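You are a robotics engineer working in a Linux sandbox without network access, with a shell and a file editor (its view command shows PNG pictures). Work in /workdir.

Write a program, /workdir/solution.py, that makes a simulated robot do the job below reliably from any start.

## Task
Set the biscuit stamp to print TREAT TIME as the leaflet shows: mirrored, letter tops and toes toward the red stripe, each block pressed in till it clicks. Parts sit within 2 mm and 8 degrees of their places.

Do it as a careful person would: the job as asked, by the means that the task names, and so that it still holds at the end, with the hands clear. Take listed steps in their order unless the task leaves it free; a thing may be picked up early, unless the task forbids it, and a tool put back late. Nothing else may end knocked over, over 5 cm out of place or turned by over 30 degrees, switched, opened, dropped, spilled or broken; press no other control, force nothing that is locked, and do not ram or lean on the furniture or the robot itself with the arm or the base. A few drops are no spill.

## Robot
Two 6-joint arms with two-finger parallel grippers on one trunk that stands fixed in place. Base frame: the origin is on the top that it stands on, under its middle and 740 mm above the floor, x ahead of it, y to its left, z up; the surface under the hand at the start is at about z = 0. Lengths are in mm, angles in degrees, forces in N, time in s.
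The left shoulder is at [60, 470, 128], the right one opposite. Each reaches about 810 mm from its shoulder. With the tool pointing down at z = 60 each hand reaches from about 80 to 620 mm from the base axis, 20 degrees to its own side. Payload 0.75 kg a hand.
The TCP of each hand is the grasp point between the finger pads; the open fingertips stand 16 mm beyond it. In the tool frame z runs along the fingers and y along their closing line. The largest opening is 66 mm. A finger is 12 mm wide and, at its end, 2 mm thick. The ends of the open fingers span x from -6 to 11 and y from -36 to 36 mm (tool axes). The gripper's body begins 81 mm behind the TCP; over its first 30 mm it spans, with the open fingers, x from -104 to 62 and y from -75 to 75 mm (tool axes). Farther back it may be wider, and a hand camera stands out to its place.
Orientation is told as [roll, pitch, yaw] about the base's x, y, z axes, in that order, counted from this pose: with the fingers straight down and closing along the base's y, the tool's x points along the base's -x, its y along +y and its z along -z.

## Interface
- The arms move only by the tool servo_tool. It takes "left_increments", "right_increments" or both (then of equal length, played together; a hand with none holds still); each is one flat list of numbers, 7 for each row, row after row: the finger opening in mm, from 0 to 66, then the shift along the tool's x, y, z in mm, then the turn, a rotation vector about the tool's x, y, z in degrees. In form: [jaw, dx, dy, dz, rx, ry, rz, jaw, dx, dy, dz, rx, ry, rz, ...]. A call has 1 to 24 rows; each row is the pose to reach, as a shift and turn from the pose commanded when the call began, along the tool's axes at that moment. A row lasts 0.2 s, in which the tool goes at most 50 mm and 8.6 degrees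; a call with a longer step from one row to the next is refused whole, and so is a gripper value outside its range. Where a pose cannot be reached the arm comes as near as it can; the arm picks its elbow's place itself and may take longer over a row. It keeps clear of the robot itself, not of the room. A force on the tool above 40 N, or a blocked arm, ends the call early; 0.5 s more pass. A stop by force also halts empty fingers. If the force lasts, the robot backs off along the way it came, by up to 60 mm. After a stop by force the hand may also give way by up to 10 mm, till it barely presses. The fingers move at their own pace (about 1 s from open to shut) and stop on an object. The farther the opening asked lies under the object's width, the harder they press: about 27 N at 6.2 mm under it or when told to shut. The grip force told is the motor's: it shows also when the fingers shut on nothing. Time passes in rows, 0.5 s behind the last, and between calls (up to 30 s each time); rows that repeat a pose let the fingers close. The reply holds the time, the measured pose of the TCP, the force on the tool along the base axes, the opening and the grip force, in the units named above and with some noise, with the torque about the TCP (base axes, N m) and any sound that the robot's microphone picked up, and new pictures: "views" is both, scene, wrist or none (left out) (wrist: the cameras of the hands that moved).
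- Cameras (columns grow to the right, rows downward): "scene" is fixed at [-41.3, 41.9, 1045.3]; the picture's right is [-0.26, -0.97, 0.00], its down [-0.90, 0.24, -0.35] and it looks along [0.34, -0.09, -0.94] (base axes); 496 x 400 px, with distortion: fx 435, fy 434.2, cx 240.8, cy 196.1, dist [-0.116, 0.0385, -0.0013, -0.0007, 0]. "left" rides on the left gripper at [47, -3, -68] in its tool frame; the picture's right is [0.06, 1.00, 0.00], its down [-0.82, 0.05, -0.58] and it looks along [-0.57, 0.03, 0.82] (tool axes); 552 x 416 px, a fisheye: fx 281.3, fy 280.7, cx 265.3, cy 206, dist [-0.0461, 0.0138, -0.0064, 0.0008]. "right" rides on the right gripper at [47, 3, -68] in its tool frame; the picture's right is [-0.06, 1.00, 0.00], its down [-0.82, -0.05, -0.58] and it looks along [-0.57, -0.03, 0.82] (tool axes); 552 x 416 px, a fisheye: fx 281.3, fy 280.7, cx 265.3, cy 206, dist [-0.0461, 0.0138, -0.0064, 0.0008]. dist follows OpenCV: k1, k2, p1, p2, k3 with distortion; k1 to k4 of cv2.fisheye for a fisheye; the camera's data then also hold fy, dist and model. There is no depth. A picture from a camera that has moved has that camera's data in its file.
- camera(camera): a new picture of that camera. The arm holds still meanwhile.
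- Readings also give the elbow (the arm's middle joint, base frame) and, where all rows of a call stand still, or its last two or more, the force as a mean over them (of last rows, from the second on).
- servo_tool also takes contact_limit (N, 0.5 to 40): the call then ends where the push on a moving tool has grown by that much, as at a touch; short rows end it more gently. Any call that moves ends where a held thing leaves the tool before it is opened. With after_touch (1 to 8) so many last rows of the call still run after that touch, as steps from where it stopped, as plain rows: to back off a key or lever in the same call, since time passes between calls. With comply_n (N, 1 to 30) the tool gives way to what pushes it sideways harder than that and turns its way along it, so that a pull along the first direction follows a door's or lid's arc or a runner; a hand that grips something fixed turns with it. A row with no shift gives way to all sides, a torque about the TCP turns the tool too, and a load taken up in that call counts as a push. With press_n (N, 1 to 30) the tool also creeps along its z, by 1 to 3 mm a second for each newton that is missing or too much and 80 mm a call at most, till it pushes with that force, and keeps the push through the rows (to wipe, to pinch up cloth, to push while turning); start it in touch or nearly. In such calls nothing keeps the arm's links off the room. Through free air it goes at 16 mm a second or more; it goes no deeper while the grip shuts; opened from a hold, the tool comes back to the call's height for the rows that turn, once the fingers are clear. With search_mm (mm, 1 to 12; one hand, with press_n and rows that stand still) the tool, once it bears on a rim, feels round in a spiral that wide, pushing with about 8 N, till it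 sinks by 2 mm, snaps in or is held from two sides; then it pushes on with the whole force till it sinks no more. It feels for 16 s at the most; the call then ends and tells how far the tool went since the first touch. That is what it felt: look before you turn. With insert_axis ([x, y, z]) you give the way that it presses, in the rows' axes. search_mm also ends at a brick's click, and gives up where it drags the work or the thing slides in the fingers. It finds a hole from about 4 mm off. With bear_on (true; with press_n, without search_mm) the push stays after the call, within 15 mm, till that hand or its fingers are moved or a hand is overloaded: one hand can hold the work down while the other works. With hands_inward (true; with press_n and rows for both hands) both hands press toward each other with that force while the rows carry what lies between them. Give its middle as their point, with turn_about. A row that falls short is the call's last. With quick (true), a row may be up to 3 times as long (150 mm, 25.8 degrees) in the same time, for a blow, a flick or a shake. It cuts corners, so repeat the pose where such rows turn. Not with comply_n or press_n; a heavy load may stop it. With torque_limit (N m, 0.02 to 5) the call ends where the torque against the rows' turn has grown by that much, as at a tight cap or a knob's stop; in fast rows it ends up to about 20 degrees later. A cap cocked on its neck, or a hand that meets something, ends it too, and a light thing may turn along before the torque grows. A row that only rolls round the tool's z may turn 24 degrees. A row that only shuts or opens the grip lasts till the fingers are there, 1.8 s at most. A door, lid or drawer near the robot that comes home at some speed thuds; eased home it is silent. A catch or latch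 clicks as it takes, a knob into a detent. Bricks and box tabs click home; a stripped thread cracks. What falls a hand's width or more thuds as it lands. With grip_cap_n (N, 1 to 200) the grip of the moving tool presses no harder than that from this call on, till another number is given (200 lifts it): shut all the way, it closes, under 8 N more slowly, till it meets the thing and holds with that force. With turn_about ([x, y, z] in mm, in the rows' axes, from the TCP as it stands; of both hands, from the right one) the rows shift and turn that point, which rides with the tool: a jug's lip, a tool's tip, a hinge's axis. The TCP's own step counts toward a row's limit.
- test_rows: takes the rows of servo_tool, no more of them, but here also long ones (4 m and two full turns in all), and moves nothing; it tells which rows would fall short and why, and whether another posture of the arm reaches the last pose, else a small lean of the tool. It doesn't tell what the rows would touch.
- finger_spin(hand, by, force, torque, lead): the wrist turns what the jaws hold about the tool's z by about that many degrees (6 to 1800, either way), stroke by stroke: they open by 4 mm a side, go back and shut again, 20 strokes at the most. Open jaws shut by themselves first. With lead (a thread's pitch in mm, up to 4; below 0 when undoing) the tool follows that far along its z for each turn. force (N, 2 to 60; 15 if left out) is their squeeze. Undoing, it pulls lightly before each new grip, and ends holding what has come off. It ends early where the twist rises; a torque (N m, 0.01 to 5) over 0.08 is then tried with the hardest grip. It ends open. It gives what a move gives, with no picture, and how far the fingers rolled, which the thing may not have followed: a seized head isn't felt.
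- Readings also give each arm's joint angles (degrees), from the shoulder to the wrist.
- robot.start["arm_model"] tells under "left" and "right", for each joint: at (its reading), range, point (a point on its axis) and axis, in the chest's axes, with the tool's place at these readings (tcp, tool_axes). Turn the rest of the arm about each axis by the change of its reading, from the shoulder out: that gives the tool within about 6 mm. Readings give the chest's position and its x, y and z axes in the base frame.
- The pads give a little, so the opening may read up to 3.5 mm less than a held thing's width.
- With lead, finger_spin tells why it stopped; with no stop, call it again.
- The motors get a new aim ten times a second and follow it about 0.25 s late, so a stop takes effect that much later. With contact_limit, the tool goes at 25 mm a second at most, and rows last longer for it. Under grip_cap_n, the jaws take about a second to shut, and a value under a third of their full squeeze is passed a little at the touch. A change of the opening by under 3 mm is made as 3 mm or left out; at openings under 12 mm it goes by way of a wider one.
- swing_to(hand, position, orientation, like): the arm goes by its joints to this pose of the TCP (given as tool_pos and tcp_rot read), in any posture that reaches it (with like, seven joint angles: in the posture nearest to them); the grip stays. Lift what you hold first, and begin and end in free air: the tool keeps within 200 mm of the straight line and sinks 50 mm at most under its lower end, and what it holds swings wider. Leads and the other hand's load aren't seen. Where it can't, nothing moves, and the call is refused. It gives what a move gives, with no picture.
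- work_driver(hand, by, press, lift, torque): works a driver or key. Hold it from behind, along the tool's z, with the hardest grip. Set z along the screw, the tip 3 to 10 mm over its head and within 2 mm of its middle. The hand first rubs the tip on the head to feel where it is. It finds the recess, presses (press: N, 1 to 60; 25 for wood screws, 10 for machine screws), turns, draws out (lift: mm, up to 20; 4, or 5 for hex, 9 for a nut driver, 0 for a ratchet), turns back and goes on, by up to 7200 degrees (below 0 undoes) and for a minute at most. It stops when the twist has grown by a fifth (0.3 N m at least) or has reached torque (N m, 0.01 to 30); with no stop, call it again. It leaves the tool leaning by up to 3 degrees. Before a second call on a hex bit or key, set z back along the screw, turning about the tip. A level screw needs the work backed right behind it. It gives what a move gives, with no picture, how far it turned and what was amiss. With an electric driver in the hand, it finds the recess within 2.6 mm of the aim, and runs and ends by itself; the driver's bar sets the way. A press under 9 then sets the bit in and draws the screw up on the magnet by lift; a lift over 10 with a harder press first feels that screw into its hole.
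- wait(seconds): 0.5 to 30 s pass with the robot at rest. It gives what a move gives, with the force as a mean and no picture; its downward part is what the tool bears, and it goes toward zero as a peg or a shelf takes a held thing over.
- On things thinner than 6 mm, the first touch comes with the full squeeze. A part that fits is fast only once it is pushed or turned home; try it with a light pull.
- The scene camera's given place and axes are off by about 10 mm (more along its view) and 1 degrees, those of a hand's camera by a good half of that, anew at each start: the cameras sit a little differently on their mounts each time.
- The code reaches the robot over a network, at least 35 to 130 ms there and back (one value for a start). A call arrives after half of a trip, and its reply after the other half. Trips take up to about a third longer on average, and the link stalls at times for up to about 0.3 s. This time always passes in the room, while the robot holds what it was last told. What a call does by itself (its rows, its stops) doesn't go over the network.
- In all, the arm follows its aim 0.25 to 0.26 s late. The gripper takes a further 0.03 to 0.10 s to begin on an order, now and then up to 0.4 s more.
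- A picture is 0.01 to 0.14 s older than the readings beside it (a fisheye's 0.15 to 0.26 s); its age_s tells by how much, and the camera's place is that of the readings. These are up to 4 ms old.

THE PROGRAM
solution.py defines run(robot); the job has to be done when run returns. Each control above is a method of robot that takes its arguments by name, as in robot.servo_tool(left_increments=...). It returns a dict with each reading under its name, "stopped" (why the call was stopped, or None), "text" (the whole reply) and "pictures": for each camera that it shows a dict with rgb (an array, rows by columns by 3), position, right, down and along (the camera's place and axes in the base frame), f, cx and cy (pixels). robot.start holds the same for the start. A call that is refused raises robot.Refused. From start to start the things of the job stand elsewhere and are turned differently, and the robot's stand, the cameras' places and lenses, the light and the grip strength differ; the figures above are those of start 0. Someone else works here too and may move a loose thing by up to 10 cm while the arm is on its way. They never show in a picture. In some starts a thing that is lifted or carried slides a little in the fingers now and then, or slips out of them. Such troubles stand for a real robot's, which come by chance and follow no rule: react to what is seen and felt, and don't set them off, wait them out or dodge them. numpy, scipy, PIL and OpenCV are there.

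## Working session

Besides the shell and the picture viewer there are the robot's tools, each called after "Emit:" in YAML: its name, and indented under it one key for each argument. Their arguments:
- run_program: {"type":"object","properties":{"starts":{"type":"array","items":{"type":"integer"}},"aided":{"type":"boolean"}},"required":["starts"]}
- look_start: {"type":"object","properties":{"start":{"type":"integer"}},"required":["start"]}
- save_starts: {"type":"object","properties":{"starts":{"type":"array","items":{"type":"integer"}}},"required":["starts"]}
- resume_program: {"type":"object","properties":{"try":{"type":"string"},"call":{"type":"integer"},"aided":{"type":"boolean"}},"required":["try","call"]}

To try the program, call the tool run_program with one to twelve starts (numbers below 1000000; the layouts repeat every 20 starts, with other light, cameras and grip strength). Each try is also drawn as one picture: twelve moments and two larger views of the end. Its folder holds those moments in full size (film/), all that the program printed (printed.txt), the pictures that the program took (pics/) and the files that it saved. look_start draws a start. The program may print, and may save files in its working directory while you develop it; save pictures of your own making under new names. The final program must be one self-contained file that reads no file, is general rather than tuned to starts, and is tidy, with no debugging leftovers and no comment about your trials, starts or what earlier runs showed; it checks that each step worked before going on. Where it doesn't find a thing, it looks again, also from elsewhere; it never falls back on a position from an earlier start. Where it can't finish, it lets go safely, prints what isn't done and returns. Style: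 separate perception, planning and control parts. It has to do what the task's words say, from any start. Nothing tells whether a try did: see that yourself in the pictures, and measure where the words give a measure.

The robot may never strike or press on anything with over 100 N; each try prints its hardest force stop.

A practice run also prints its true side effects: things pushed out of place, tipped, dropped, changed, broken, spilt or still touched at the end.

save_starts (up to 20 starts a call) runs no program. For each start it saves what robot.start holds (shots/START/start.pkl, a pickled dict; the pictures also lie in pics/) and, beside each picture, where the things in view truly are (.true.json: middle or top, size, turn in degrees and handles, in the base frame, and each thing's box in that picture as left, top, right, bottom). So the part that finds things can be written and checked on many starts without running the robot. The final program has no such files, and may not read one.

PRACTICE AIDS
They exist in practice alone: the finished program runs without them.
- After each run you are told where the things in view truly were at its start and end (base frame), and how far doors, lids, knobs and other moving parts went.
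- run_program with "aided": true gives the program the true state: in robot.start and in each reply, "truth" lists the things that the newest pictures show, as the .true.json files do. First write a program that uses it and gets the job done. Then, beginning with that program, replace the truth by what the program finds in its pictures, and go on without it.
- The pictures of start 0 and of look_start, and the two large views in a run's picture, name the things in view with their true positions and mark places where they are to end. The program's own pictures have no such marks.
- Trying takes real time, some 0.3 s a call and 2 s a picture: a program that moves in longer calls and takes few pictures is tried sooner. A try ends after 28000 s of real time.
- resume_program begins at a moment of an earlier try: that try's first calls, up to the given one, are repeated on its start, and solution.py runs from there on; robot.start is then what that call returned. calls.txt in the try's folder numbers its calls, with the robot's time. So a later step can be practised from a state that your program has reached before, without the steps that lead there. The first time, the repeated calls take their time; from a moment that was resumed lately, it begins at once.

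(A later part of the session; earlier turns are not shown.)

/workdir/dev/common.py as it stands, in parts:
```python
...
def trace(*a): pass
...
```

```bash
cd /workdir && cat src/h_kin.py src/i_paths.py src/j_plan.py; cat dev/trace.py
```

```text
# =============================================================================
# The arm's model and its calibration
# =============================================================================

JOINTS = [0, 1, 3, 4, 5, 6]     # the third of the seven readings is a joint that this arm doesn't have


class Kinematics:
    """A waist, a shoulder, an elbow and a wrist of three joints whose axes meet.  Takes stacks of postures too."""

    def __init__(self, start, hand):
        model = start["arm_model"][hand]
        chest = pose(start["chest position"], nearest_rotation(np.array(start["chest axes"], float).T))
        self.limits = np.array(model["range"], float)[JOINTS]
        self._refer(np.array(model["at"], float)[JOINTS], carry(chest, np.array(model["point"])[JOINTS]),
                    unit(np.array(model["axis"], float)[JOINTS] @ chest[:3, :3].T),
                    chest @ pose(model["tcp"], nearest_rotation(np.array(model["tool_axes"], float).T)))
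        straight = self.at * [0, 1, 1, 0, 0, 0]
        tool, points, axes = self.chain(straight)
        self._refer(straight, points, axes, tool)
        self.shoulder = self.points[1]

    def _refer(self, at, points, axes, tool):
        self.at, self.points, self.axes, self.tool = at, points, axes, tool
        self._cross = np.array([np.cross(np.eye(3), axis) for axis in axes])

    def _turns(self, joints):
        angles = np.radians(joints - self.at)[..., None, None]
        return np.eye(3) + np.sin(angles) * self._cross + (1 - np.cos(angles)) * (self._cross @ self._cross)

    def chain(self, joints):
        """The tool's pose, and a point on each joint's axis with that axis."""
        turns, rotation, shift, points, axes = self._turns(joints), np.eye(3), np.zeros(joints.shape[:-1] + (3,)), [], []
        for j in range(6):
            points.append(rotation @ self.points[j] + shift)
            rotation = rotation @ turns[..., j, :, :]
            axes.append(rotation @ self.axes[j])
            shift = points[j] - rotation @ self.points[j]
        return pose(shift, rotation) @ self.tool, np.stack(points, -2), np.stack(axes, -2)

    def forward(self, joints):
        return self.chain(np.asarray(joints, float))[0]

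    def linearise(self, joints, target):
        """The Jacobian at these joint angles and what is left to go to the target, in base axes."""
        tool, points, axes = self.chain(joints)
        gap = np.r_[target[:3, 3] - tool[:3, 3], turn_vector(target[:3, :3] @ tool[:3, :3].T)]
        return np.vstack([np.radians(np.cross(axes, tool[:3, 3] - points)).T, axes.T]), gap

    def posture(self, target):
        """Joint angles for a pose, with the elbow up and the wrist bent down; NaN where it is out of reach."""
        def rise(vector):
            return np.arctan2(vector[..., 2], np.hypot(vector[..., 0], vector[..., 1]))

        upper, lower, span = self.points[2] - self.shoulder, self.points[4] - self.points[2], self.points[4] - self.shoulder
        a, b = np.linalg.norm(upper), np.linalg.norm(lower)
        wrist = target[..., :3, :] @ np.r_[carry(inverse(self.tool), self.points[4]), 1] - self.shoulder
        c = np.linalg.norm(wrist, axis=-1)
        c = np.where((c > abs(a - b) + 1) & (c < a + b), c, np.nan)
        at_shoulder, at_elbow = np.arccos((a * a + c * c - b * b) / (2 * a * c)), np.arccos((a * a + b * b - c * c) / (2 * a * b))
        lift = np.arctan2(upper[2], upper @ unit(span * [1, 1, 0]))
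        down = np.sign(self.axes[1:3] @ np.cross(Z, span))
        joints = np.zeros(c.shape + (6,)) + self.at
        joints[..., 0] = wrap((heading(wrist) - heading(span)) * self.axes[0, 2])
        joints[..., 1] += down[0] * np.degrees(lift - rise(wrist) - at_shoulder)
        joints[..., 2] += down[1] * np.degrees(np.arccos(-upper @ lower / (a * b)) - at_elbow)
        turns = self._turns(joints)
        forearm = turns[..., 0, :, :] @ turns[..., 1, :, :] @ turns[..., 2, :, :]
        basis = nearest_rotation(np.c_[self.axes[3], self.axes[4], np.cross(self.axes[3], self.axes[4])])
        m = basis.T @ np.swapaxes(forearm, -1, -2) @ target[..., :3, :3] @ self.tool[:3, :3].T @ basis
        joints[..., 3] = np.degrees(np.arctan2(m[..., 1, 0], -m[..., 2, 0]))
        joints[..., 4] = np.degrees(np.arccos(np.clip(m[..., 0, 0], -1, 1)))
        joints[..., 5] = np.degrees(np.arctan2(m[..., 0, 1], m[..., 0, 2])) * np.sign(self.axes[5] @ self.axes[3])
        return joints

    def room(self, joints):
        """Degrees left to the nearest joint limit, to the stretched elbow or to the straight wrist."""
        low = np.maximum(self.limits[:, 0], [-180, -180, 26, -115, 20, -180])
        high = np.minimum(self.limits[:, 1], [180, 180, 166, 115, 180, 180])
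        return np.nan_to_num(np.minimum(joints - low, high - joints).min(-1), nan=-90.0)


class Calibration:
    """Offsets of the joints' readings and of the camera's mount, fitted to views of the bar."""

    SPREAD = np.r_[[2.5] * 6, [0.7] * 3]
    SLACK = np.diag(np.r_[[0.5] * 3, [0.12] * 3] ** 2)

    def __init__(self, kinematics, mount):
        self.kinematics, self.seen_mount = kinematics, mount
        self.values, self.views = np.zeros(9), []

    @property
    def offsets(self):
        return self.values[:6]

    def mount(self, values=None):
        """The mount's error is a turn about the finger ends, whose place in the picture is known."""
        values = self.values if values is None else values
        return pose(FINGER_END, turn(values[6:])) @ pose(-FINGER_END) @ self.seen_mount

    def camera(self, joints, values=None):
        values = self.values if values is None else values
        return self.kinematics.forward(joints + values[:6]) @ self.mount(values)

    def add(self, joints, fit):
        covariance = 6 * np.linalg.inv(fit.information + 1e-3 * np.eye(6)) + self.SLACK
        self.views.append((joints, fit.frame, np.linalg.cholesky(np.linalg.inv(covariance)).T))

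    def residuals(self, values, bar):
        misses = [weight @ untwist(inverse(self.camera(joints, values) @ seen) @ bar)
                  for joints, seen, weight in self.views]
        return np.concatenate(misses + [values / self.SPREAD])


def level_pose(x, y, yaw, height=BAR_TOP):
    return pose([x, y, height], turn(yaw * Z))


def calibrate(calibrations, bar):
    """Fit both arms' calibrations and the bar's pose together; returns that pose."""
    def residuals(values):
        frame = level_pose(*values[:3])
        return np.concatenate([calibration.residuals(part, frame)
                               for calibration, part in zip(calibrations, values[3:].reshape(-1, 9))])

    first = np.concatenate([[bar[0, 3], bar[1, 3], heading(bar[:3, 0])]] + [c.values for c in calibrations])
    values = least_squares(residuals, first, loss="soft_l1", f_scale=2.0, max_nfev=12).x
    for calibration, part in zip(calibrations, values[3:].reshape(-1, 9)):
        calibration.values = part
    return level_pose(*values[:3])


# =============================================================================
# Planning
# =============================================================================

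# Sections through a finger (z, x from, x to, y from, y to; y counted from its pad) and boxes of the hand's body.
FINGER_SECTIONS = ((16, -1.6, 8.7, 0, 2), (6, -5.5, 11, 0, 6), (-7, -11, 14, 1, 12), (-21, -19, 19, 2, 20),
                   (-34, -27, 26, 3, 29), (-50, -25, 23, 4, 30), (-68, -25, 23, 4, 30))
HAND_BOXES = (((-38, -75, -100), (28, 75, -76)), ((30, -12, -92), (62, 12, -76)), ((40, -10, -76), (54, 10, -66)),
              ((-104, -26, -135), (-55, 26, -81)), ((-42, -42, -228), (42, 42, -128)))
BODY_MARGIN, FOREARM_RADIUS = 6.0, 40.0


def lattice(low, high, spacing):
    """Points on the surface of a box."""
    axes = [np.linspace(a, b, int(np.ceil((b - a) / spacing)) + 1) for a, b in zip(low, high)]
    points = np.array(list(itertools.product(*axes)))
    return points[(np.isclose(points, low) | np.isclose(points, high)).any(1)]


FINGER_POINTS = np.vstack([lattice((x0, y0, z), (x1, y1, z), 15) for z, x0, x1, y0, y1 in FINGER_SECTIONS])
BODY_POINTS = np.vstack([lattice(low, high, 22 if high[2] > -90 else 45) for low, high in HAND_BOXES])


class World:
    """What is known of the room: the bar, the board, the loose blocks and the pockets that are filled."""

    def __init__(self, shoulders):
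        self.bar = self.board = None
        self.blocks, self.filled = [], set()
        # The robot's own stand, as (x, y, radius, top).
        self.posts = np.array([(0, 0, 26, 1200), (0, 0, 54, 75)] + [
            (x + ahead, y, radius, top) for x, y, _ in shoulders
            for ahead, radius, top in ((0, 112, 80), (0, 62, 170), (-140, 80, 80))], np.float32)

    def boxes(self, blocks):
        """Obstacles as (frame, low corner, high corner)."""
        boxes = [(pose(), (-2000, -2000, -200), (2000, 2000, 0))]
        if self.board is not None:
            boxes += [(self.board, *box) for box in (BOARD, CRADLE, BEHIND_BOARD)]
            boxes += [(self.board @ LEAFLET_FACE, (-600, 0, 0), (600, 200, 310)), (self.bar, *BAR)]
            boxes += [(self.bar @ seat(index), *BLOCK) for index in self.filled]
        return boxes + [(block.frame, *BLOCK) if block.sure else (pose(block.position), (-20, -20, -12), (20, 20, 18))
                        for block in blocks]

    def distances(self, points, blocks):
        """From each point to the nearest obstacle, with these loose blocks; below 0 inside one."""
        frames, low, high = (np.array(part, np.float32) for part in zip(*self.boxes(blocks)))
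        rotations = frames[:, :3, :3]
        middles = np.einsum("ki,kij->kj", frames[:, :3, 3], rotations) + (low + high) / 2
        flat = points.reshape(-1, 3).T.astype(np.float32)
        local = rotations.transpose(2, 0, 1).reshape(-1, 3) @ flat
        beyond = np.abs(local.reshape(3, len(frames), -1) - middles.T[..., None]) - (high - low).T[..., None] / 2
        gaps = np.sqrt((np.maximum(beyond, 0) ** 2).sum(0)) + np.minimum(beyond.max(0), 0)
        x, y, radius, top = self.posts.T[..., None]
        posts = np.maximum(np.hypot(flat[0] - x, flat[1] - y) - radius, flat[2] - top)
        return np.minimum(gaps.min(0), posts.min(0)).reshape(points.shape[:-1])

    def clearance(self, kinematics, joints, opening, ignore=None, load=None):
        """How far the hand, its load (a pose in the tool frame) and the forearm stay from everything."""
        tools, pivots, _ = kinematics.chain(np.atleast_2d(joints))
        finger = FINGER_POINTS + opening / 2 * Y
        near = np.vstack([finger, finger * [1, -1, 1]] + ([] if load is None else [carry(load, lattice(*BLOCK, 13))]))
        shares = np.linspace(0, 1, 9)[:, None]
        forearm = pivots[:, 2:3] * shares + pivots[:, 4:5] * (1 - shares)
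        points = np.concatenate([carry(tools, np.vstack([near, BODY_POINTS])), forearm], 1)
        margins = np.r_[[0] * len(near), [BODY_MARGIN] * len(BODY_POINTS), [FOREARM_RADIUS] * len(shares)]
        return (self.distances(points, [block for block in self.blocks if block is not ignore]) - margins).min(1)

    def free_spots(self, ignore=None):
        """Places on the board where a block can be set down, and how far each is from other things."""
        spots = np.array(list(itertools.product(np.arange(-280, 281, 20), np.arange(-85, 186, 15), [BOARD[1][2]])))
        gaps = np.linalg.norm(np.maximum(np.abs(spots[:, :2]) - CRADLE[1][:2], 0), axis=1) + 20
        spots = carry(self.board, spots)
        for x, y, radius, _ in self.posts:
            gaps = np.minimum(gaps, np.hypot(spots[:, 0] - x, spots[:, 1] - y) - radius - 50)
        for block in self.blocks:
            if block is not ignore:
                gaps = np.minimum(gaps, np.linalg.norm((spots - block.position)[:, :2], axis=1))
        return spots[gaps > 48], gaps[gaps > 48]

    def levels(self, position):
        """Heights that a block at this place may rest on, the likeliest first."""
        inside = np.min(np.r_[carry(inverse(self.board), position) - BOARD[0],
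                              BOARD[1] - carry(inverse(self.board), position)][[0, 1, 3, 4]])
        return [BOARD_TOP] if inside > 25 else [0.0] if inside < -25 else [BOARD_TOP, 0.0][::1 if inside > 0 else -1]


def sweep(kinematics, postures, step, swing=7.0):
    """Joint angles from posture to posture, at most `step` mm and `swing` degrees of the tool apart."""
    path = [postures[0]]
    for goal in postures[1:]:
        tools = kinematics.forward(np.linspace(path[-1], goal, 9))
        pace = max(max(distance(a, b) / step, angle_between(a, b) / swing) for a, b in zip(tools, tools[1:]))
        if pace > 1e-3:
            path += list(np.linspace(path[-1], goal, int(np.ceil(8 * pace)) + 1)[1:])
    return np.array(path if len(path) > 1 else 2 * path)


def route(world, kinematics, start, goal, opening, load=None):
    """The lowest way between two postures that keeps well clear of everything, else a slower, narrow one, or None."""
    def detours(joints):
        tool = kinematics.forward(joints)
        inward = unit((kinematics.shoulder - tool[:3, 3]) * [1, 1, 0])
        options = [(0, joints)]
        for up, back in ((25, 0), (25, 20), (55, 0), (55, 45), (100, 0), (50, 120), (110, 110), (110, 220)):
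            posture = kinematics.posture(shifted(tool, up * Z + back * inward))
            posture[5] = joints[5] + wrap(posture[5] - joints[5])
            if kinematics.room(posture) > 0:
                options.append((up + 0.5 * back, posture))
        return options

    ways = []
    for (_, first), (_, last) in sorted(itertools.product(detours(start), detours(goal)),
                                        key=lambda pair: pair[0][0] + pair[1][0]):
        path = sweep(kinematics, [start, first, last, goal], 20.0)
        gaps = world.clearance(kinematics, path, opening, load=load)
        rows = np.arange(len(path))
        needed = np.minimum(18.0, np.minimum(gaps[0] + 2.0 * rows, gaps[-1] + 2.0 * rows[::-1]) - 2.0)
        if (gaps >= needed).all():
            return sweep(kinematics, [start, first, last, goal], 38.0)[1:]
        if gaps.min() >= min(8.0, gaps[0] - 1, gaps[-1] - 1):
            ways.append(((needed - gaps).max(), path))
    return min(ways, key=lambda way: way[0])[1][1:] if ways else None


LOOK_AT = np.array([10.0, 0.0, 72.0])     # a place in the tool frame that the hand camera sees well


def viewpoints(world, arms, position, farther=0.0):
    """(arm, posture) from which a hand camera sees a place from near, the best first."""
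    options, others = [], [block for block in world.blocks if np.linalg.norm(block.position - position) > 25]
    for arm in arms:
        for lean, cost in ((-15, 0), (0, 15), (15, 40), (30, 70)):
            tools = np.array([tool_pose(position, yaw, lean) for yaw in range(-180, 180, 20)]) @ pose(-LOOK_AT - farther * Z)
            postures = arm.kinematics.posture(tools)
            room = arm.kinematics.room(postures)
            costs = cost + 0.25 * np.abs(postures - arm.true_joints).max(1) + 2 * np.maximum(0, 20 - room) \
                + 0.3 * np.linalg.norm(position - arm.kinematics.shoulder)
            options += [(costs[i], arm, postures[i], tools[i]) for i in np.flatnonzero(room > 3)]
    for _, arm, posture, tool in sorted(options, key=lambda option: option[0]):
        sight = np.linspace(position, carry(tool, arm.calibration.seen_mount[:3, 3]), 12)[3:]
        if world.clearance(arm.kinematics, posture, OPEN)[0] > 12 and world.distances(sight, others).min() > 3:
            yield arm, posture


# ---- taking and setting down --------------------------------------------------
#
# The hand can't lean far enough to put a lying block straight into the bar.  So it takes the block
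# with a lean one way, sets it down upright with a lean the other way, and takes it again from above.
# A block that is out of reach for that is first carried to a better place.

HOLD = np.array([3.5, 0.0, 13.0])     # the middle of a gripped block in the tool frame
HOVER, ABOVE_SEAT = 28.0, 30.0        # heights from which the hand looks and goes straight down
LEANS = (0, -20, 20, -40, 32, -48)
TIPS_NEEDED = {"upright": 0, "flat": 1, "on edge": 1, "inverted": 2}


class Grasp:
    """An arm's hold on a block: that one's pose in the tool frame and its width between the pads."""

    def __init__(self, arm, hold, width, tight=False):
        self.arm, self.hold, self.width, self.tight = arm, hold, width, tight
        self.opening, self.margin = (width + 8, 2.0) if tight else (width + 16, 4.0)
        self.tries = 0

    def tool(self, frame):
        return frame @ inverse(self.hold)


def grasps(arms, frame, tight=False):
    """The ways to take a resting block; the tight ones open less and reach less deep."""
    for axis, sign, lean in itertools.product(np.flatnonzero(np.abs(frame[2, :3]) < 0.5), (1, -1), LEANS):
        middle = frame[:3, 3] + frame[:3, axis] * (BLOCK[0] + BLOCK[1])[axis] / 2 + 3 * tight * Z
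        tool = tool_pose(middle, heading(sign * frame[:3, axis]) - 90, lean) @ pose(-HOLD)
        for arm in arms:
            yield Grasp(arm, inverse(tool) @ frame, (BLOCK[1] - BLOCK[0])[axis], tight)


def lowest_point(frame):
    """The height of a block's lowest corner."""
    return min(carry(frame, box_corners(*box))[:, 2].min() for box in (HEAD, FOOT, GLYPH))


def tilt(frame):
    return angle_between(frame, levelled(frame))


def releases(hold):
    """Poses of the tool, at yaw 0, in which a block held so touches down at the origin and comes to rest."""
    for up in np.vstack([hold[:3, :3].T, -hold[:3, :3].T]):
        needed = np.degrees(np.arctan2(up[0], -up[2]))
        for lean in {np.clip(needed, -40, 32), np.clip(needed, -48, 40)}:
            if abs(up[1]) < 0.3 and abs(lean - needed) < 12:
                tool = tool_pose((0, 0, 0), 0, lean)
                yield shifted(tool, -np.r_[(tool @ hold)[:2, 3], lowest_point(tool @ hold)])


def effort(arm, tools, since):
    """A cost for poses of the tool: far from a posture and near the arm's limits is dear, out of reach endless."""
    postures = arm.kinematics.posture(tools)
    room = np.minimum(arm.kinematics.room(postures), arm.kinematics.room(arm.kinematics.posture(shifted(tools, HOVER * Z))))
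    return np.where(room > 4, 0.2 * np.abs(postures - since).max(-1) + 3 * np.maximum(0, 20 - room), np.inf)


def has_room(world, grasp, tools, block):
    """Whether the open hand fits at these poses, which lie just over the ground, and on its way down to them."""
    kinematics = grasp.arm.kinematics
    return np.all([world.clearance(kinematics, kinematics.posture(shifted(tools, up * Z)), grasp.opening, block)
                   > grasp.margin for up in (3, HOVER)], 0)


def plan_pocket(world, grasp, glyph):
    """The pocket's number and the block's pose there (bar frame) for a block held so, or None."""
    arm, (x, _, z), options = grasp.arm, grasp.hold[:3, 3] - HOLD, []
    if abs(grasp.hold[1, 1]) < 0.9 or grasp.hold[2, 2] > -0.992 or abs(x) > 3.5 or not -3 < z < 5:
        return None
    for index in set(range(len(ROW))) - world.filled:
        if glyph in (ROW[index], None):
            for place in (seat(index), seat(index) @ HALF_TURN)[:1 + (glyph in SYMMETRIC or glyph is None)]:
                neighbours = len(world.filled & {index - 1, index + 1})
                options.append((effort(arm, grasp.tool(world.bar @ place), arm.true_joints) + 10 * neighbours ** 2, index, place))
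    cost, *best = min(options, key=lambda option: option[0], default=[np.inf])
    return best if cost < np.inf else None


def plan_press(world, arms, index):
    """An arm, and its tool's pose in the bar's frame, that has its shut fingers on the block in a pocket."""
    tools = [tool_pose(carry(seat(index), GLYPH[1][2] * Z), yaw) @ pose(-FINGER_END) for yaw in (0, 180)]
    return min(itertools.product(arms, tools), key=lambda pair: effort(pair[0], world.bar @ pair[1], pair[0].true_joints))


def advances(world, grasp, frame, glyph):
    """Whether a block taken so can go into the bar or be tipped."""
    tips = TIPS_NEEDED[rest_of(frame)]
    if not tips:
        return plan_pocket(world, grasp, glyph) is not None
    return any(TIPS_NEEDED[rest_of(tool @ grasp.hold)] < tips for tool in releases(grasp.hold))


class SetDown:
    def __init__(self, cost, tool, frame, onward):
        self.cost, self.tool, self.frame, self.onward = cost, tool, frame, onward


def plan_set_down(world, arms, grasp, block, tool_now):
    """Where to set a held block down so that it is tipped as far as can be and easy to take again, or None."""
    arm, options = grasp.arm, []
    spots, gaps = world.free_spots(block)
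    spins = np.array([turn(yaw * Z) for yaw in range(0, 360, 20)])
    places = pose(spots[:, None], spins).reshape(-1, 4, 4)
    away = np.linalg.norm(spots - tool_now[:3, 3], axis=1) + np.linalg.norm(spots - world.bar[:3, 3], axis=1)
    base = np.repeat(np.maximum(0, 70 - gaps) + 0.1 * away, len(spins))
    for release in releases(grasp.hold):
        rest = rest_of(release @ grasp.hold)
        resting = pose(RESTS[rest][1] * Z, levelled(release @ grasp.hold)[:3, :3])
        costs = base + effort(arm, places @ release, arm.kinematics.posture(tool_now)) + 1000 * TIPS_NEEDED[rest] \
            + 2 * tilt(release @ grasp.hold)
        chosen = np.flatnonzero(costs < np.inf)
        tools, frames, costs = places[chosen] @ release, places[chosen] @ resting, costs[chosen]
        onward = [other for other in grasps(arms, resting) if advances(world, other, resting, block.glyph)]
        efforts = np.array([effort(other.arm, other.tool(frames), other.arm.kinematics.posture(tools) if other.arm is arm
                                   else other.arm.true_joints) for other in onward]).reshape(len(onward), len(chosen))
        for part in np.array_split(np.argsort(costs + efforts.min(0, initial=400))[:600], 20):
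            part = part[has_room(world, grasp, tools[part], block)] if len(part) else part
            extra = np.full(len(part), 400.0)
            for other, row in zip(onward, efforts[:, part]):
                reached = np.flatnonzero(row < extra)
                if len(reached):
                    reached = reached[has_room(world, other, other.tool(frames[part[reached]]), block)]
                    extra[reached] = row[reached]
            options += [SetDown(costs[i] + more, tools[i], frames[i], more < 400) for i, more in zip(part, extra)]
            if (extra < 400).any():
                break
    return min(options, key=lambda option: option.cost, default=None)


def plan_grasp(world, arms, blocks):
    """The next block and the grasp on it: one that brings it nearer to the bar, else one that carries it to a better place."""
    options = []
    for block, tight in itertools.product(blocks, (False, True)):
        for grasp in grasps(arms, block.frame, tight):
            tool = grasp.tool(block.frame)
            cost = effort(grasp.arm, tool, grasp.arm.true_joints)
            if cost < np.inf:
                direct = not tight and advances(world, grasp, block.frame, block.glyph)
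                cost += 600 * TIPS_NEEDED[rest_of(block.frame)] + 700 * max(0, block.attempts - 3) + 300 * (not direct) + 900 * tight \
                    + 100 * (abs(grasp.hold[1, 2]) > 0.5) + 60 * (1 + tool[2, 2]) + 40 * (tool[2, 0] > 0.1) \
                    + 250 * sum(angle_between(tool, earlier) < 10 for earlier in block.missed)
                options.append((cost, block, grasp, tool, direct))
    for _, block, grasp, tool, direct in sorted(options, key=lambda option: option[0]):
        if has_room(world, grasp, tool, block)[0]:
            if direct and rest_of(block.frame) == "upright":
                return block, grasp
            plan = plan_set_down(world, arms, grasp, block, tool)
            if plan and (plan.onward or TIPS_NEEDED[rest_of(plan.frame)] < TIPS_NEEDED[rest_of(block.frame)]):
                return block, grasp
    return None




import pickle as _pk, time as _tm, os as _os
_S=dict(t=0,n=0,cpu=_tm.process_time())
def lp(*a):
    with open('out.txt','a') as f: print(f"{_S['t']:.0f}",*[np.round(x,2) if isinstance(x,(np.ndarray,float,np.floating)) else x for x in a],file=f)
def dump(tag,obj):
    with open('trace.pkl','ab') as f: _pk.dump((tag,obj),f)
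def _shot(tag,p,frame,text):
    _os.makedirs('dbg',exist_ok=True); r=70; s=2
    fr=inverse(p.frame)@frame; c=np.clip(np.rint(p.project(fr[:3,3])).astype(int),0,p.size-1)
    im=cv2.copyMakeBorder(np.clip(p.rgb[...,::-1],0,255).astype(np.uint8),r,r,r,r,0)[c[1]:c[1]+2*r,c[0]:c[0]+2*r]
    im=cv2.resize(im,None,fx=s,fy=s,interpolation=cv2.INTER_CUBIC); ol,cr=BLOCK_EDGES.seen_from(fr); px=p.project(carry(fr,BLOCK_EDGES.points))
    for m,col in((ol,(0,255,0)),(cr,(255,0,0))):
        for u in px[m]: cv2.circle(im,tuple(int(v) for v in np.rint(((u-c+r+.5)*s-.5)*8)),5,col,-1,cv2.LINE_AA,3)
    cv2.putText(im,f"{_S['t']:.0f} {tag} {text}",(2,12),0,.42,(0,255,255)); _S['k']=_S.get('k',0)+1
    cv2.imwrite(f"dbg/{_S['k']:04d}_{tag}.jpg",im)
def _pack(o):
    return {k:v for k,v in o.__dict__.items() if k!='sighted'}
def trace(kind,*a):
    if kind=='call':
        arm,aims,opt=a; _S['t']=arm.reply['t']
        r={k:v for k,v in arm.reply.items() if k not in('pictures','truth')}
        dump('call',dict(hand=arm.hand,aims=np.array(aims),opt=opt,reply=r,joints=arm.joints,cal=arm.calibration.values,mount=arm.calibration.seen_mount,pics=list(arm.reply.get('pictures',{}))))
        if r['stopped'] or r.get('heard'): lp('   !',r['stopped'],r.get('heard'),r.get(f'the {arm.hand} tool went since the first touch',''))
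    elif kind=='start': dump('start',{k:v if k!='pictures' else {h:dict(d,rgb=np.zeros((4,4,3))) for h,d in v.items()} for k,v in a[0].items()})
    elif kind=='state':
        j=a[0]; w=j.world
        if _S['t']>1500 or _S.get('tr',0)>12 or _os.path.exists('/workdir/STOP'): raise Trouble('dev abort')
        arms=[dict({k:v for k,v in m.__dict__.items() if k not in('robot','reply','kinematics','calibration')},cal=(m.calibration.values,m.calibration.seen_mount)) for m in j.arms]
        dump('state',dict(t=_S['t'],arms=arms,world={k:v for k,v in w.__dict__.items() if k!='blocks'},blocks=[_pack(b) for b in w.blocks],held=j.held and _pack(j.held),
            grasp=j.grasp and (j.arms.index(j.grasp.arm),j.grasp.hold,j.grasp.width,j.grasp.tight),unparked=[j.arms.index(m) for m in j.unparked],rest={k:v for k,v in j.__dict__.items() if k not in('robot','arms','world','held','grasp','unparked')}))
        lp('--',len(w.filled),'set',sum(b.sure for b in w.blocks),'sure',sum(not b.sure for b in w.blocks),'unsure','held' if j.held else '','cpu',round(_tm.process_time()-_S['cpu']))
    elif kind=='glyph':
        p,b,found=a; e=unit((inverse(b.frame)@p.frame)[:3,3])
        if e[2]>.55: lp('  glyph',found,[(round(float(x),2),n,int(t)) for x,n,t in getattr(read_glyph,'matches',[])[:2]],'e',e[2])
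    elif kind=='identify':
        p,f,spot=a; lp('  identify',spot[:2],rest_of(f.frame),f.frame[:3,3],f.rating,'whole',shows_whole(p,f.frame[:3,3])); _shot('id',p,f.frame,f'{rest_of(f.frame)} {f.rating:.2f}')
    elif kind=='refit':
        p,f,fr=a; lp('  refit',f.frame[:3,3],'moved',f.frame[:3,3]-fr[:3,3],angle_between(f.frame,fr),'rating',f.rating,f.support); _shot('refit',p,f.frame,f'{f.rating:.2f} {f.support:.2f}')
    elif kind=='held':
        p,f,h=a; lp('  held',f.frame[:3,3],'moved',f.frame[:3,3]-h[:3,3],turn_vector(f.frame[:3,:3]@h[:3,:3].T),'rating',f.rating,f.support); _shot('held',p,p.tool@f.frame,f'{f.rating:.2f} {f.support:.2f}')
    elif kind=='bar':
        p,f,b=a; lp('  bar',untwist(inverse(b)@p.frame@f.frame),f.support,f.count)
    elif kind=='seat':
        p,fr,i,found,cl=a; lp('SEAT',i,ROW[i],found,[(round(float(x),2),n,int(t)) for x,n,t in getattr(read_glyph,'matches',[])[:2]],'clicked',cl); _shot('seat',p,fr,f'{i} {found} {cl}')
    elif kind=='at':
        m,T=a; lp('  at',m.tool[:3,3]-T[:3,3],angle_between(m.tool,T),'F',m.force,'op',m.opening,m.reply[m.hand+'_grasp_force'])
    elif kind=='plan':
        b,g=a; T=g.tool(b.frame); lp('PLAN',g.arm.hand,rest_of(b.frame),b.glyph,b.position,'width',g.width,'lean',round(np.degrees(np.arcsin(T[2,0]))),'yaw',round(heading(T[:3,1])-90),'att',b.attempts)
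    elif kind=='setdown':
        s=a[0]; lp(' SETDOWN',rest_of(s.frame),s.frame[:3,3],'lean',round(np.degrees(np.arcsin(s.tool[2,0]))),'yaw',round(heading(s.tool[:3,1])-90),'onward',s.onward,'cost',s.cost)
    else: lp(kind,*a); _S['tr']=_S.get('tr',0)+(kind=='TROUBLE')
np.set_printoptions(precision=2,suppress=True,linewidth=170)
def restore(robot,run,t):
    L=[]
    with open(f'/workdir/runs/{run}/trace.pkl','rb') as f:
        while True:
            try: L.append(_pk.load(f))
            except EOFError: break
    d=min((o for k,o in L if k=='state'),key=lambda o:abs(o['t']-t))
    class R: start=[o for k,o in L if k=='start'][0]
    dump('start',R.start)
    j=Job(R); j.robot=robot
    def blk(b):
        o=Block(b['frame']); o.__dict__.update(b); return o
    for m,s in zip(j.arms,d['arms']):
        m.calibration.values,m.calibration.seen_mount=s.pop('cal'); m.__dict__.update(s); m.robot=robot
    j.world.__dict__.update(d['world']); j.world.blocks=[blk(b) for b in d['blocks']]; j.held=d['held'] and blk(d['held'])
    j.grasp=d['grasp'] and Grasp(j.arms[d['grasp'][0]],*d['grasp'][1:]); j.unparked=[j.arms[i] for i in d['unparked']]; j.__dict__.update(d['rest']); _S['t']=d['t']
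    return j
```

```bash
cd /workdir && cat dev/ld.py dev/common.py dev/ins.py dev/calls.py; cat > dev/f1.py <<'E'
import pickle,numpy as np,sys
np.set_printoptions(precision=2,suppress=True,linewidth=170)
def load(run):
    L=[]
    with open(f'/workdir/runs/{run}/trace.pkl','rb') as f:
        while True:
            try: L.append(pickle.load(f))
            except EOFError: break
    return [o for k,o in L if k=='fric']
if __name__=='__main__':
  F=load('015_start0')
  for tag,t,D,q in F:
    if tag=='stair': print(f'{t:6.1f}',f'{D[-1][0]:5.2f}',q[0],q[1])
E
python dev/f1.py
```

```text
exec(open('/workdir/dev/common.py').read())
import os
def load_trace(run):
    L=[]
    with open(f'/workdir/runs/{run}/trace.pkl','rb') as f:
        while True:
            try: L.append(pickle.load(f))
            except EOFError: break
    return L
def run_pics(run,final=True):
    """pictures of a run with the calibrated frames"""
    L=load_trace(run); s=int(run.split('start')[1].split('_')[0])
    st=start(s) if s<20 else [d for t,d in L if t=='start'][0]
    calls=[d for t,d in L if t=='call' and d['pics']]
    out=[]
    for h in('left','right'):
        fs=sorted(glob.glob(f'/workdir/runs/{run}/pics/*_{h}.png'),key=lambda f:int(os.path.basename(f).split('_')[0]))[1:]
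        cs=[c for c in calls if h in c['pics']]
        k=Kinematics(st,h)
        for f,c in zip(fs,cs):
            cal=Calibration(k,(cs[-1] if final else c)['mount']); cal.values=(cs[-1] if final else c)['cal']
            p=loadpic(f); p.name=os.path.basename(f)[:-4]; p.hand=h; p.joints=c['joints']; p.frame=cal.camera(p.joints); p.tool=k.forward(p.joints+cal.offsets); p.opening=c['reply'][h+'_opening']; p.call=c; p.mount=cal.mount()
            cover_fingers(p,cal.mount(),p.opening); out.append(p)
    return sorted(out,key=lambda p:int(p.name.split('_')[0]))
def crop(p,centre,r,s):
    c=np.rint(centre).astype(int); im=cv2.copyMakeBorder(bgr(p),r,r,r,r,0)
    c=np.clip(c,0,p.size-1)
    return cv2.resize(im[c[1]:c[1]+2*r,c[0]:c[0]+2*r],None,fx=s,fy=s,interpolation=cv2.INTER_CUBIC),c-r
import sys,glob,pickle,json,time
for f in sorted(glob.glob('/workdir/src/*.py'))+['/workdir/dev/trace.py']:
    exec(compile(open(f).read(),f,'exec'))
def trace(*a): pass
def dump(*a): pass
def loadpic(f):
    d=json.load(open(f[:-4]+'.json')); d['rgb']=cv2.imread(f)[...,::-1].copy(); return Picture(d)
def bgr(p): return np.ascontiguousarray(np.clip(p.rgb[...,::-1],0,255).astype(np.uint8))
def grid(ims,cols):
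    ims=list(ims)
    while len(ims)%cols: ims.append(ims[0]*0)
    return np.vstack([np.hstack(ims[i:i+cols]) for i in range(0,len(ims),cols)])
def dots(im,px,s=1,col=(0,255,0),off=(0,0)):
    for u in px:
        if abs(u).max()<5000: cv2.circle(im,tuple(np.rint(((u-off+.5)*s-.5)*8).astype(int)),6,col,-1,cv2.LINE_AA,3)
def toolT(o,h):
    r=o[h+'_tcp_rot'];return pose(o[h+'_tool_pos'],turn(r[2]*Z)@turn(r[1]*Y)@turn(r[0]*X)@FINGERS_DOWN)
def start(s): return pickle.load(open(f'/workdir/shots/{s}/start.pkl','rb'))
# per insertion: error (along bar, across, z) after every call
exec(open('/workdir/dev/ld.py').read())
import re
for run in sys.argv[1:]:
    L=load_trace(run); st=[d for t,d in L if t=='start'][0]; K={h:Kinematics(st,h) for h in('left','right')}
    calls=[d for t,d in L if t=='call']
    lines=open(f'runs/{run}/out.txt').read().splitlines()
    for i,l in enumerate(lines):
        if '  bar ' in l and i+1<len(lines) and '  at ' in lines[i+1]:
            t0=float(l.split()[0]); ta=float(lines[i+1].split()[0]); e=np.array(re.search(r'\[(.*?)\]',lines[i+1]).group(1).split(),float)
            c=[c for c in calls if round(c['reply']['t'])==ta][-1]; h=c['hand']
            T=K[h].forward(c['joints']+c['cal'][:6])[:3,3]-e-27*Z
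            out=''
            for c in calls:
                t=c['reply']['t']
                if t0-.6<t<t0+60:
                    d=K[h].forward(c['joints']+c['cal'][:6])[:3,3]-T
                    out+=f" {'S' if 'press_n' in c['opt'] else ''}{d[2]:.0f}({-d[1]:+.1f},{d[0]:+.1f})"+(f"F{c['reply'][h+'_force'][2]:.0f}" if c['reply'][h+'_force'][2]>9.5 else '')
                    if c['reply'].get('heard') or c['reply'][h+'_opening']>30: break
            print(run[-2:],int(t0),h[0],out)
exec(open('/workdir/dev/ld.py').read())
run,t0,t1=sys.argv[1],float(sys.argv[2]),float(sys.argv[3])
L=load_trace(run); st=[d for t,d in L if t=='start'][0]; K={h:Kinematics(st,h) for h in('left','right')}
for t,d in L:
    if t=='call' and t0<=d['reply']['t']<=t1:
        h=d['hand'];r=d['reply'];k=K[h]
        print(r['t'],h[0],len(d['aims']),'aim',k.forward(d['aims'][-1]+d['cal'][:6])[:3,3].round(1),'is',k.forward(d['joints']+d['cal'][:6])[:3,3].round(1),'trail',(d['aims'][-1]-d['joints']).round(1),'F',np.array(r[h+'_force']),'op',r[h+'_opening'],{a:b for a,b in d['opt'].items() if a!='insert_axis'},r.get('heard') or '',(r['stopped'] or '')[16:70])
   7.8  0.10 [-0.07  0.71 -0.23 -0.28  0.15  0.32] [ 0.06  0.56  0.09 -0.09 -0.09  0.33]
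   8.9  0.20 [ 0.1   0.71  0.05 -0.27  0.11  0.33] [0.16 0.56 0.1  0.   0.14 0.42]
   9.9  0.30 [0.13 0.7  0.09 0.02 0.25 0.33] [0.17 0.55 0.09 0.01 0.14 0.43]
  10.9  0.40 [0.32 0.7  0.16 0.14 0.25 0.44] [0.29 0.51 0.14 0.04 0.22 0.53]
  11.9  0.50 [0.3  0.7  0.59 0.21 0.24 0.43] [0.47 0.52 0.15 0.05 0.43 0.72]
  13.0  0.60 [0.42 0.66 0.65 0.35 0.24 0.53] [0.52 0.47 0.38 0.03 0.42 0.81]
  14.0  0.70 [0.58 0.68 0.64 0.4  0.52 0.64] [0.51 0.48 0.39 0.54 0.52 0.8 ]
  15.0  0.80 [0.71 0.68 0.67 0.4  0.54 0.83] [0.65 0.48 0.71 0.5  0.54 0.82]
  16.0  0.90 [0.75 0.66 0.79 0.56 0.77 0.83] [0.84 0.46 0.86 0.51 0.6  1.12]
  17.0  1.00 [0.82 0.66 0.95 0.73 1.04 0.84] [0.87 0.48 0.89 0.81 1.22 1.11]
  18.1  1.10 [1.   0.67 1.06 0.73 1.04 1.03] [0.98 0.54 0.87 0.82 1.22 1.21]
  19.1  1.20 [1.02 0.68 1.07 0.92 1.16 1.03] [1.17 0.54 1.09 0.82 1.14 1.41]
  20.1  1.30 [1.03 0.69 1.47 1.14 1.14 1.02] [1.17 0.8  1.11 1.21 1.44 1.42]
  21.1  1.40 [1.1  0.69 1.47 1.14 1.14 1.04] [1.17 0.76 1.3  1.22 1.44 1.42]
  22.1  1.50 [1.31 0.88 1.46 1.2  1.43 1.31] [1.38 0.78 1.48 1.23 1.43 1.62]
  23.1  1.60 [1.42 1.12 1.48 1.21 1.62 1.52] [1.5  1.05 1.48 1.23 1.63 1.8 ]
  24.1  1.70 [1.44 1.17 1.46 1.42 1.63 1.51] [1.77 1.03 1.55 1.23 1.62 2.02]
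  25.1  1.80 [1.69 1.2  1.65 1.42 1.72 1.83] [1.77 1.23 1.57 1.53 1.73 2.03]
  26.2  1.90 [1.8  1.25 1.85 1.61 1.64 1.92] [1.77 1.21 1.87 1.55 1.74 2.03]
  27.3  2.00 [1.84 1.41 1.85 1.64 1.82 2.03] [2.08 1.37 1.96 1.54 1.89 2.34]
  28.3  1.90 [1.83 1.49 1.86 1.62 2.04 2.04] [2.06 1.43 1.94 1.62 1.91 2.23]
  29.3  1.80 [1.83 1.56 1.84 1.65 1.83 1.93] [1.99 1.46 1.88 1.62 1.92 2.11]
  30.3  1.70 [1.83 1.57 1.84 1.64 1.83 1.93] [1.97 1.43 1.86 1.42 1.92 2.12]
  31.3  1.60 [1.6  1.58 1.76 1.64 1.85 1.75] [1.92 1.43 1.87 1.33 1.83 2.01]
  32.4  1.50 [1.6  1.57 1.76 1.24 1.74 1.54] [1.89 1.43 1.77 1.35 1.83 2.03]
  33.4  1.40 [1.43 1.5  1.77 1.23 1.43 1.42] [1.67 1.42 1.75 1.33 1.63 1.82]
  34.4  1.30 [1.4  1.51 1.57 1.22 1.42 1.42] [1.42 1.44 1.59 1.33 1.64 1.61]
  35.4  1.20 [1.23 1.51 1.47 1.22 1.34 1.22] [1.37 1.42 1.58 1.32 1.56 1.52]
  36.4  1.10 [1.12 1.5  1.27 1.21 1.34 1.12] [1.36 1.4  1.4  0.9  1.53 1.51]
  37.4  1.00 [0.89 1.48 1.25 1.21 1.22 0.84] [1.33 1.35 1.39 0.93 1.14 1.5 ]
  38.5  0.90 [0.89 1.45 1.22 0.82 0.82 0.83] [1.1  1.35 1.27 0.93 1.14 1.21]
  39.5  0.80 [0.9  1.39 1.05 0.8  0.94 0.83] [1.09 1.24 1.25 0.61 0.91 1.2 ]
  40.5  0.70 [0.84 1.38 1.03 0.41 0.9  0.81] [1.05 1.26 1.18 0.61 0.94 1.22]
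  41.5  0.60 [0.84 1.39 0.98 0.41 0.85 0.81] [0.95 1.26 1.11 0.6  0.84 1.12]
  42.5  0.50 [0.74 1.2  0.97 0.42 0.53 0.63] [0.85 1.25 0.79 0.24 0.75 0.91]
  43.5  0.40 [0.61 0.99 0.94 0.34 0.42 0.43] [0.7  1.23 0.77 0.32 0.73 0.72]
  44.5  0.30 [0.5  0.97 0.63 0.33 0.42 0.33] [0.67 0.94 0.59 0.11 0.24 0.62]
  45.6  0.20 [0.4  0.91 0.46 0.03 0.42 0.24] [0.6  0.93 0.57 0.11 0.24 0.6 ]
  46.6  0.10 [0.31 0.79 0.25 0.02 0.03 0.15] [0.29 0.78 0.42 0.11 0.35 0.2 ]
  47.6  0.00 [0.14 0.76 0.23 0.03 0.02 0.03] [ 0.28  0.74  0.37 -0.18  0.32  0.21]
  48.6 -0.10 [ 0.12  0.71  0.19 -0.28  0.04 -0.06] [ 0.29  0.69  0.   -0.18  0.34  0.21]
  49.6 -0.20 [-0.02  0.7  -0.13 -0.28  0.03 -0.07] [ 0.26  0.67 -0.1  -0.38  0.34  0.12]
  50.6 -0.30 [-0.08  0.59 -0.12 -0.57 -0.05 -0.07] [-0.04  0.62 -0.34 -0.39  0.32 -0.28]
  51.7 -0.40 [-0.2   0.27 -0.14 -0.58 -0.46 -0.25] [-0.1   0.55 -0.33 -0.58  0.13 -0.29]
  52.7 -0.50 [-0.36  0.23 -0.2  -0.57 -0.45 -0.37] [-0.21  0.18 -0.41 -0.69 -0.38 -0.18]
  53.7 -0.60 [-0.37  0.2  -0.34 -0.86 -0.38 -0.38] [-0.34  0.15 -0.43 -0.7  -0.38 -0.29]
  54.7 -0.70 [-0.5  -0.1  -0.34 -0.87 -0.87 -0.56] [-0.63  0.03 -0.51 -0.66 -0.35 -0.69]
  55.7 -0.80 [-0.69 -0.13 -0.57 -0.88 -0.68 -0.75] [-0.64 -0.15 -0.5  -0.88 -0.55 -0.68]
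  56.7 -0.90 [-0.69 -0.11 -0.63 -1.19 -0.86 -0.76] [-0.71 -0.34 -0.5  -1.08 -0.75 -0.68]
  57.8 -1.00 [-0.8  -0.19 -0.66 -1.18 -0.89 -0.86] [-0.76 -0.35 -0.52 -1.1  -0.75 -0.69]
  58.8 -1.10 [-1.06 -0.32 -0.74 -1.18 -1.16 -1.18] [-0.8  -0.35 -0.72 -1.35 -0.76 -0.69]
  59.8 -1.20 [-1.09 -0.39 -0.76 -1.18 -1.18 -1.18] [-1.11 -0.37 -1.02 -1.28 -0.85 -1.19]
  60.8 -1.30 [-1.16 -0.55 -0.87 -1.47 -1.17 -1.28] [-1.09 -0.47 -1.04 -1.48 -0.89 -1.2 ]
  61.8 -1.40 [-1.36 -0.79 -0.91 -1.46 -1.45 -1.55] [-1.12 -0.54 -1.04 -1.47 -0.9  -1.28]
  62.8 -1.50 [-1.5  -0.82 -1.16 -1.48 -1.29 -1.66] [-1.2  -0.82 -1.12 -1.57 -1.38 -1.09]
  63.9 -1.60 [-1.5  -0.9  -1.22 -1.69 -1.36 -1.67] [-1.31 -1.04 -1.14 -1.76 -1.48 -1.18]
  64.9 -1.70 [-1.78 -1.02 -1.26 -1.69 -1.68 -1.96] [-1.51 -1.05 -1.41 -1.77 -1.46 -1.48]
  65.9 -1.80 [-1.79 -1.08 -1.33 -1.88 -1.68 -1.96] [-1.63 -1.24 -1.42 -1.88 -1.67 -1.6 ]
  66.9 -1.90 [-2.   -1.32 -1.54 -1.88 -1.86 -2.18] [-1.84 -1.26 -1.44 -1.9  -1.68 -1.8 ]
  67.9 -2.00 [-1.99 -1.41 -1.52 -2.09 -2.05 -2.19] [-1.9  -1.37 -1.52 -1.98 -1.66 -1.88]
  68.9 -1.90 [-2.01 -1.51 -1.53 -2.09 -2.26 -2.18] [-1.9  -1.43 -1.51 -2.05 -1.87 -1.87]
  69.9 -1.80 [-2.01 -1.52 -1.55 -2.09 -1.98 -2.16] [-1.89 -1.44 -1.52 -2.05 -1.87 -1.87]
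  71.0 -1.70 [-1.96 -1.53 -1.57 -1.86 -1.79 -2.07] [-1.74 -1.45 -1.52 -1.77 -1.87 -1.67]
  72.1 -1.60 [-1.9  -1.58 -1.53 -1.59 -1.87 -1.87] [-1.75 -1.46 -1.51 -1.78 -1.87 -1.67]
  73.1 -1.50 [-1.76 -1.58 -1.52 -1.58 -1.68 -1.68] [-1.71 -1.53 -1.45 -1.66 -1.69 -1.67]
  74.1 -1.40 [-1.59 -1.59 -1.52 -1.58 -1.67 -1.46] [-1.64 -1.55 -1.33 -1.56 -1.68 -1.59]
  75.1 -1.30 [-1.5  -1.59 -1.41 -1.39 -1.45 -1.38] [-1.51 -1.54 -1.3  -1.56 -1.34 -1.49]
  76.1 -1.20 [-1.2  -1.54 -1.03 -1.39 -1.46 -1.09] [-1.29 -1.54 -1.28 -1.56 -1.33 -1.28]
  77.2 -1.10 [-1.17 -1.54 -0.84 -1.39 -1.45 -1.08] [-1.21 -1.57 -1.23 -1.57 -1.28 -1.19]
  78.2 -1.00 [-1.19 -1.54 -0.83 -1.17 -1.34 -1.07] [-1.21 -1.54 -1.13 -1.07 -1.27 -1.19]
  79.2 -0.90 [-1.17 -1.53 -0.68 -1.16 -1.3  -1.07] [-1.11 -1.53 -1.12 -1.07 -0.97 -1.09]
  80.2 -0.80 [-0.91 -1.41 -0.66 -0.99 -0.89 -0.87] [-0.86 -1.46 -1.04 -1.09 -0.87 -0.78]
  81.2 -0.70 [-0.79 -1.38 -0.63 -0.8  -0.87 -0.68] [-0.8  -1.32 -0.91 -0.77 -0.67 -0.69]
  82.2 -0.60 [-0.81 -1.22 -0.63 -0.79 -0.66 -0.66] [-0.74 -1.23 -0.82 -0.77 -0.69 -0.57]
  83.3 -0.50 [-0.67 -1.22 -0.47 -0.78 -0.69 -0.47] [-0.69 -1.14 -0.73 -0.77 -0.68 -0.39]
  84.3 -0.40 [-0.5  -0.87 -0.43 -0.59 -0.59 -0.27] [-0.43 -1.05 -0.65 -0.77 -0.69 -0.17]
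  85.3 -0.30 [-0.48 -0.81 -0.44 -0.57 -0.56 -0.27] [-0.45 -1.04 -0.31 -0.39 -0.66 -0.18]
  86.3 -0.20 [-0.3  -0.84 -0.35 -0.57 -0.46  0.03] [-0.4  -0.99 -0.04 -0.37 -0.66  0.01]
  87.3 -0.10 [-0.28 -0.5  -0.25 -0.35 -0.08  0.04] [-0.3  -0.93 -0.02 -0.38 -0.47  0.11]
  88.3  0.00 [-0.2  -0.5  -0.25 -0.36 -0.08  0.14] [-0.02 -0.87 -0.   -0.39 -0.35  0.4 ]
```

```bash
cd /workdir && cat > dev/f2.py <<'E'
exec(open('dev/f1.py').read().split("if __name__")[0])
import cv2
for run in('015_start0','015_start4'):
  F=load(run)
  print(run)
  prev=None
  res={}
  for tag,t,D,q in F:
    for a in(0,1):
        e=q[a]-D[-1]
        if prev is not None:
            res.setdefault((tag,a),[]).append((e,D[-1]-prev[1][a],q[a]-prev[1][a],np.sign(D[-1]-D[0])))
    prev=(D,q)
  for (tag,a),v in res.items():
    e,d,m,s=map(np.array,zip(*v))
    if tag in('rand','stair'):
        big=np.abs(d)>np.array([0.25, 0.8, 0.55, 0.3, 0.4, 0.3])*(1.5 if tag=='rand' else 0)
        up=np.ma.array(e,mask=~(big&(d>0))); dn=np.ma.array(e,mask=~(big&(d<0)))
        print(tag,a,'up',up.mean(0).data,up.std(0).data,'dn',dn.mean(0).data,dn.std(0).data)
    elif tag=='app':
        up=np.ma.array(e,mask=~(s>0)); dn=np.ma.array(e,mask=~(s<0))
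        print(tag,a,'up',up.mean(0).data,up.std(0).data,'dn',dn.mean(0).data,dn.std(0).data)
    elif tag=='wait': print(tag,a,'moved',np.abs(m).mean(0))
    else: print(tag,a,e.mean(0),e.std(0))
E
python dev/f2.py
```

```text
015_start0
stair 0 up [-0.16 -0.44 -0.08 -0.22 -0.16 -0.1 ] [0.08 0.2  0.1  0.11 0.13 0.14] dn [ 0.11  0.56  0.28 -0.07  0.1   0.07] [0.1  0.24 0.12 0.13 0.11 0.1 ]
stair 1 up [-0.11 -0.51 -0.13 -0.22 -0.15 -0.05] [0.08 0.21 0.11 0.13 0.14 0.12] dn [ 0.25  0.54  0.29 -0.09  0.25  0.25] [0.1  0.26 0.14 0.11 0.15 0.14]
rand 0 up [-0.15 -0.6  -0.24 -0.3  -0.17 -0.07] [0.13 0.16 0.18 0.13 0.18 0.16] dn [0.12 0.79 0.51 0.02 0.21 0.13] [0.13 0.17 0.25 0.1  0.2  0.18]
rand 1 up [-0.06 -0.71 -0.42 -0.33 -0.23  0.09] [0.15 0.12 0.16 0.12 0.18 0.13] dn [0.22 0.66 0.59 0.01 0.27 0.41] [0.12 0.14 0.28 0.13 0.2  0.15]
wait 0 moved [0.01 0.03 0.05 0.02 0.02 0.02]
wait 1 moved [0.02 0.04 0.06 0.01 0.02 0.01]
dither18 0 [-0.01  0.06  0.17 -0.14  0.   -0.01] [0.08 0.15 0.15 0.07 0.13 0.1 ]
dither18 1 [ 0.1   0.15 -0.07 -0.18  0.13  0.2 ] [0.07 0.12 0.12 0.06 0.06 0.1 ]
dither25 0 [ 0.1   0.04  0.13 -0.14  0.03  0.03] [0.09 0.14 0.19 0.05 0.11 0.14]
dither25 1 [ 0.08  0.15 -0.08 -0.19  0.14  0.11] [0.11 0.19 0.17 0.07 0.14 0.14]
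back 0 [ 0.04  0.13  0.11 -0.14 -0.03  0.01] [0.13 0.7  0.35 0.15 0.21 0.24]
back 1 [ 0.06  0.04 -0.01 -0.13  0.14  0.18] [0.11 0.65 0.46 0.12 0.2  0.22]
app 0 up [-0.14 -0.55 -0.39 -0.32 -0.02 -0.13] [0.09 0.17 0.21 0.13 0.11 0.16] dn [ 0.2   0.89  0.41 -0.11  0.23  0.25] [0.06 0.07 0.15 0.09 0.19 0.16]
app 1 up [-0.12 -0.61 -0.48 -0.24 -0.02 -0.04] [0.08 0.14 0.14 0.17 0.1  0.17] dn [ 0.22  0.78  0.34 -0.04  0.34  0.34] [0.08 0.11 0.14 0.11 0.11 0.21]
015_start4
stair 0 up [-0.09 -0.39 -0.14 -0.27 -0.13 -0.01] [0.1  0.18 0.17 0.15 0.14 0.11] dn [ 0.2   0.55  0.24 -0.01  0.16  0.18] [0.1  0.23 0.12 0.14 0.15 0.1 ]
stair 1 up [-0.11 -0.33 -0.38 -0.19  0.    0.  ] [0.07 0.12 0.18 0.11 0.16 0.19] dn [ 0.19  0.64  0.27 -0.03  0.18  0.2 ] [0.12 0.25 0.14 0.12 0.14 0.16]
rand 0 up [-0.07 -0.74 -0.2  -0.4  -0.09 -0.07] [0.18 0.23 0.29 0.1  0.26 0.18] dn [0.24 0.61 0.53 0.04 0.22 0.27] [0.17 0.25 0.24 0.15 0.13 0.19]
rand 1 up [-0.21 -0.55 -0.41 -0.24 -0.12 -0.14] [0.15 0.21 0.23 0.11 0.2  0.18] dn [ 0.08  0.87  0.55 -0.04  0.16  0.21] [0.16 0.17 0.35 0.08 0.21 0.17]
wait 0 moved [0.01 0.03 0.05 0.02 0.01 0.  ]
wait 1 moved [0.01 0.06 0.05 0.01 0.02 0.  ]
dither18 0 [ 0.12 -0.06  0.14 -0.22  0.1   0.12] [0.11 0.17 0.23 0.08 0.15 0.15]
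dither18 1 [-0.03  0.21  0.13 -0.17  0.03  0.13] [0.08 0.16 0.26 0.08 0.2  0.16]
dither25 0 [ 0.13 -0.01  0.08 -0.21  0.12  0.17] [0.14 0.24 0.27 0.09 0.16 0.18]
dither25 1 [ 0.06  0.27 -0.04 -0.1   0.03  0.18] [0.1  0.12 0.21 0.09 0.18 0.13]
back 0 [ 0.13  0.06  0.19 -0.13 -0.04  0.12] [0.21 0.65 0.51 0.15 0.27 0.21]
back 1 [ 0.02  0.21  0.1  -0.04 -0.08  0.17] [0.27 0.71 0.48 0.19 0.26 0.24]
app 0 up [-0.01 -0.68 -0.09 -0.31 -0.07  0.06] [0.13 0.16 0.23 0.1  0.13 0.15] dn [ 0.29  0.7   0.47 -0.1   0.13  0.34] [0.07 0.17 0.22 0.08 0.16 0.15]
app 1 up [-0.12 -0.36 -0.47 -0.27 -0.01  0.04] [0.12 0.18 0.21 0.11 0.15 0.18] dn [ 0.18  0.99  0.32 -0.01  0.21  0.24] [0.13 0.13 0.18 0.12 0.16 0.13]
```

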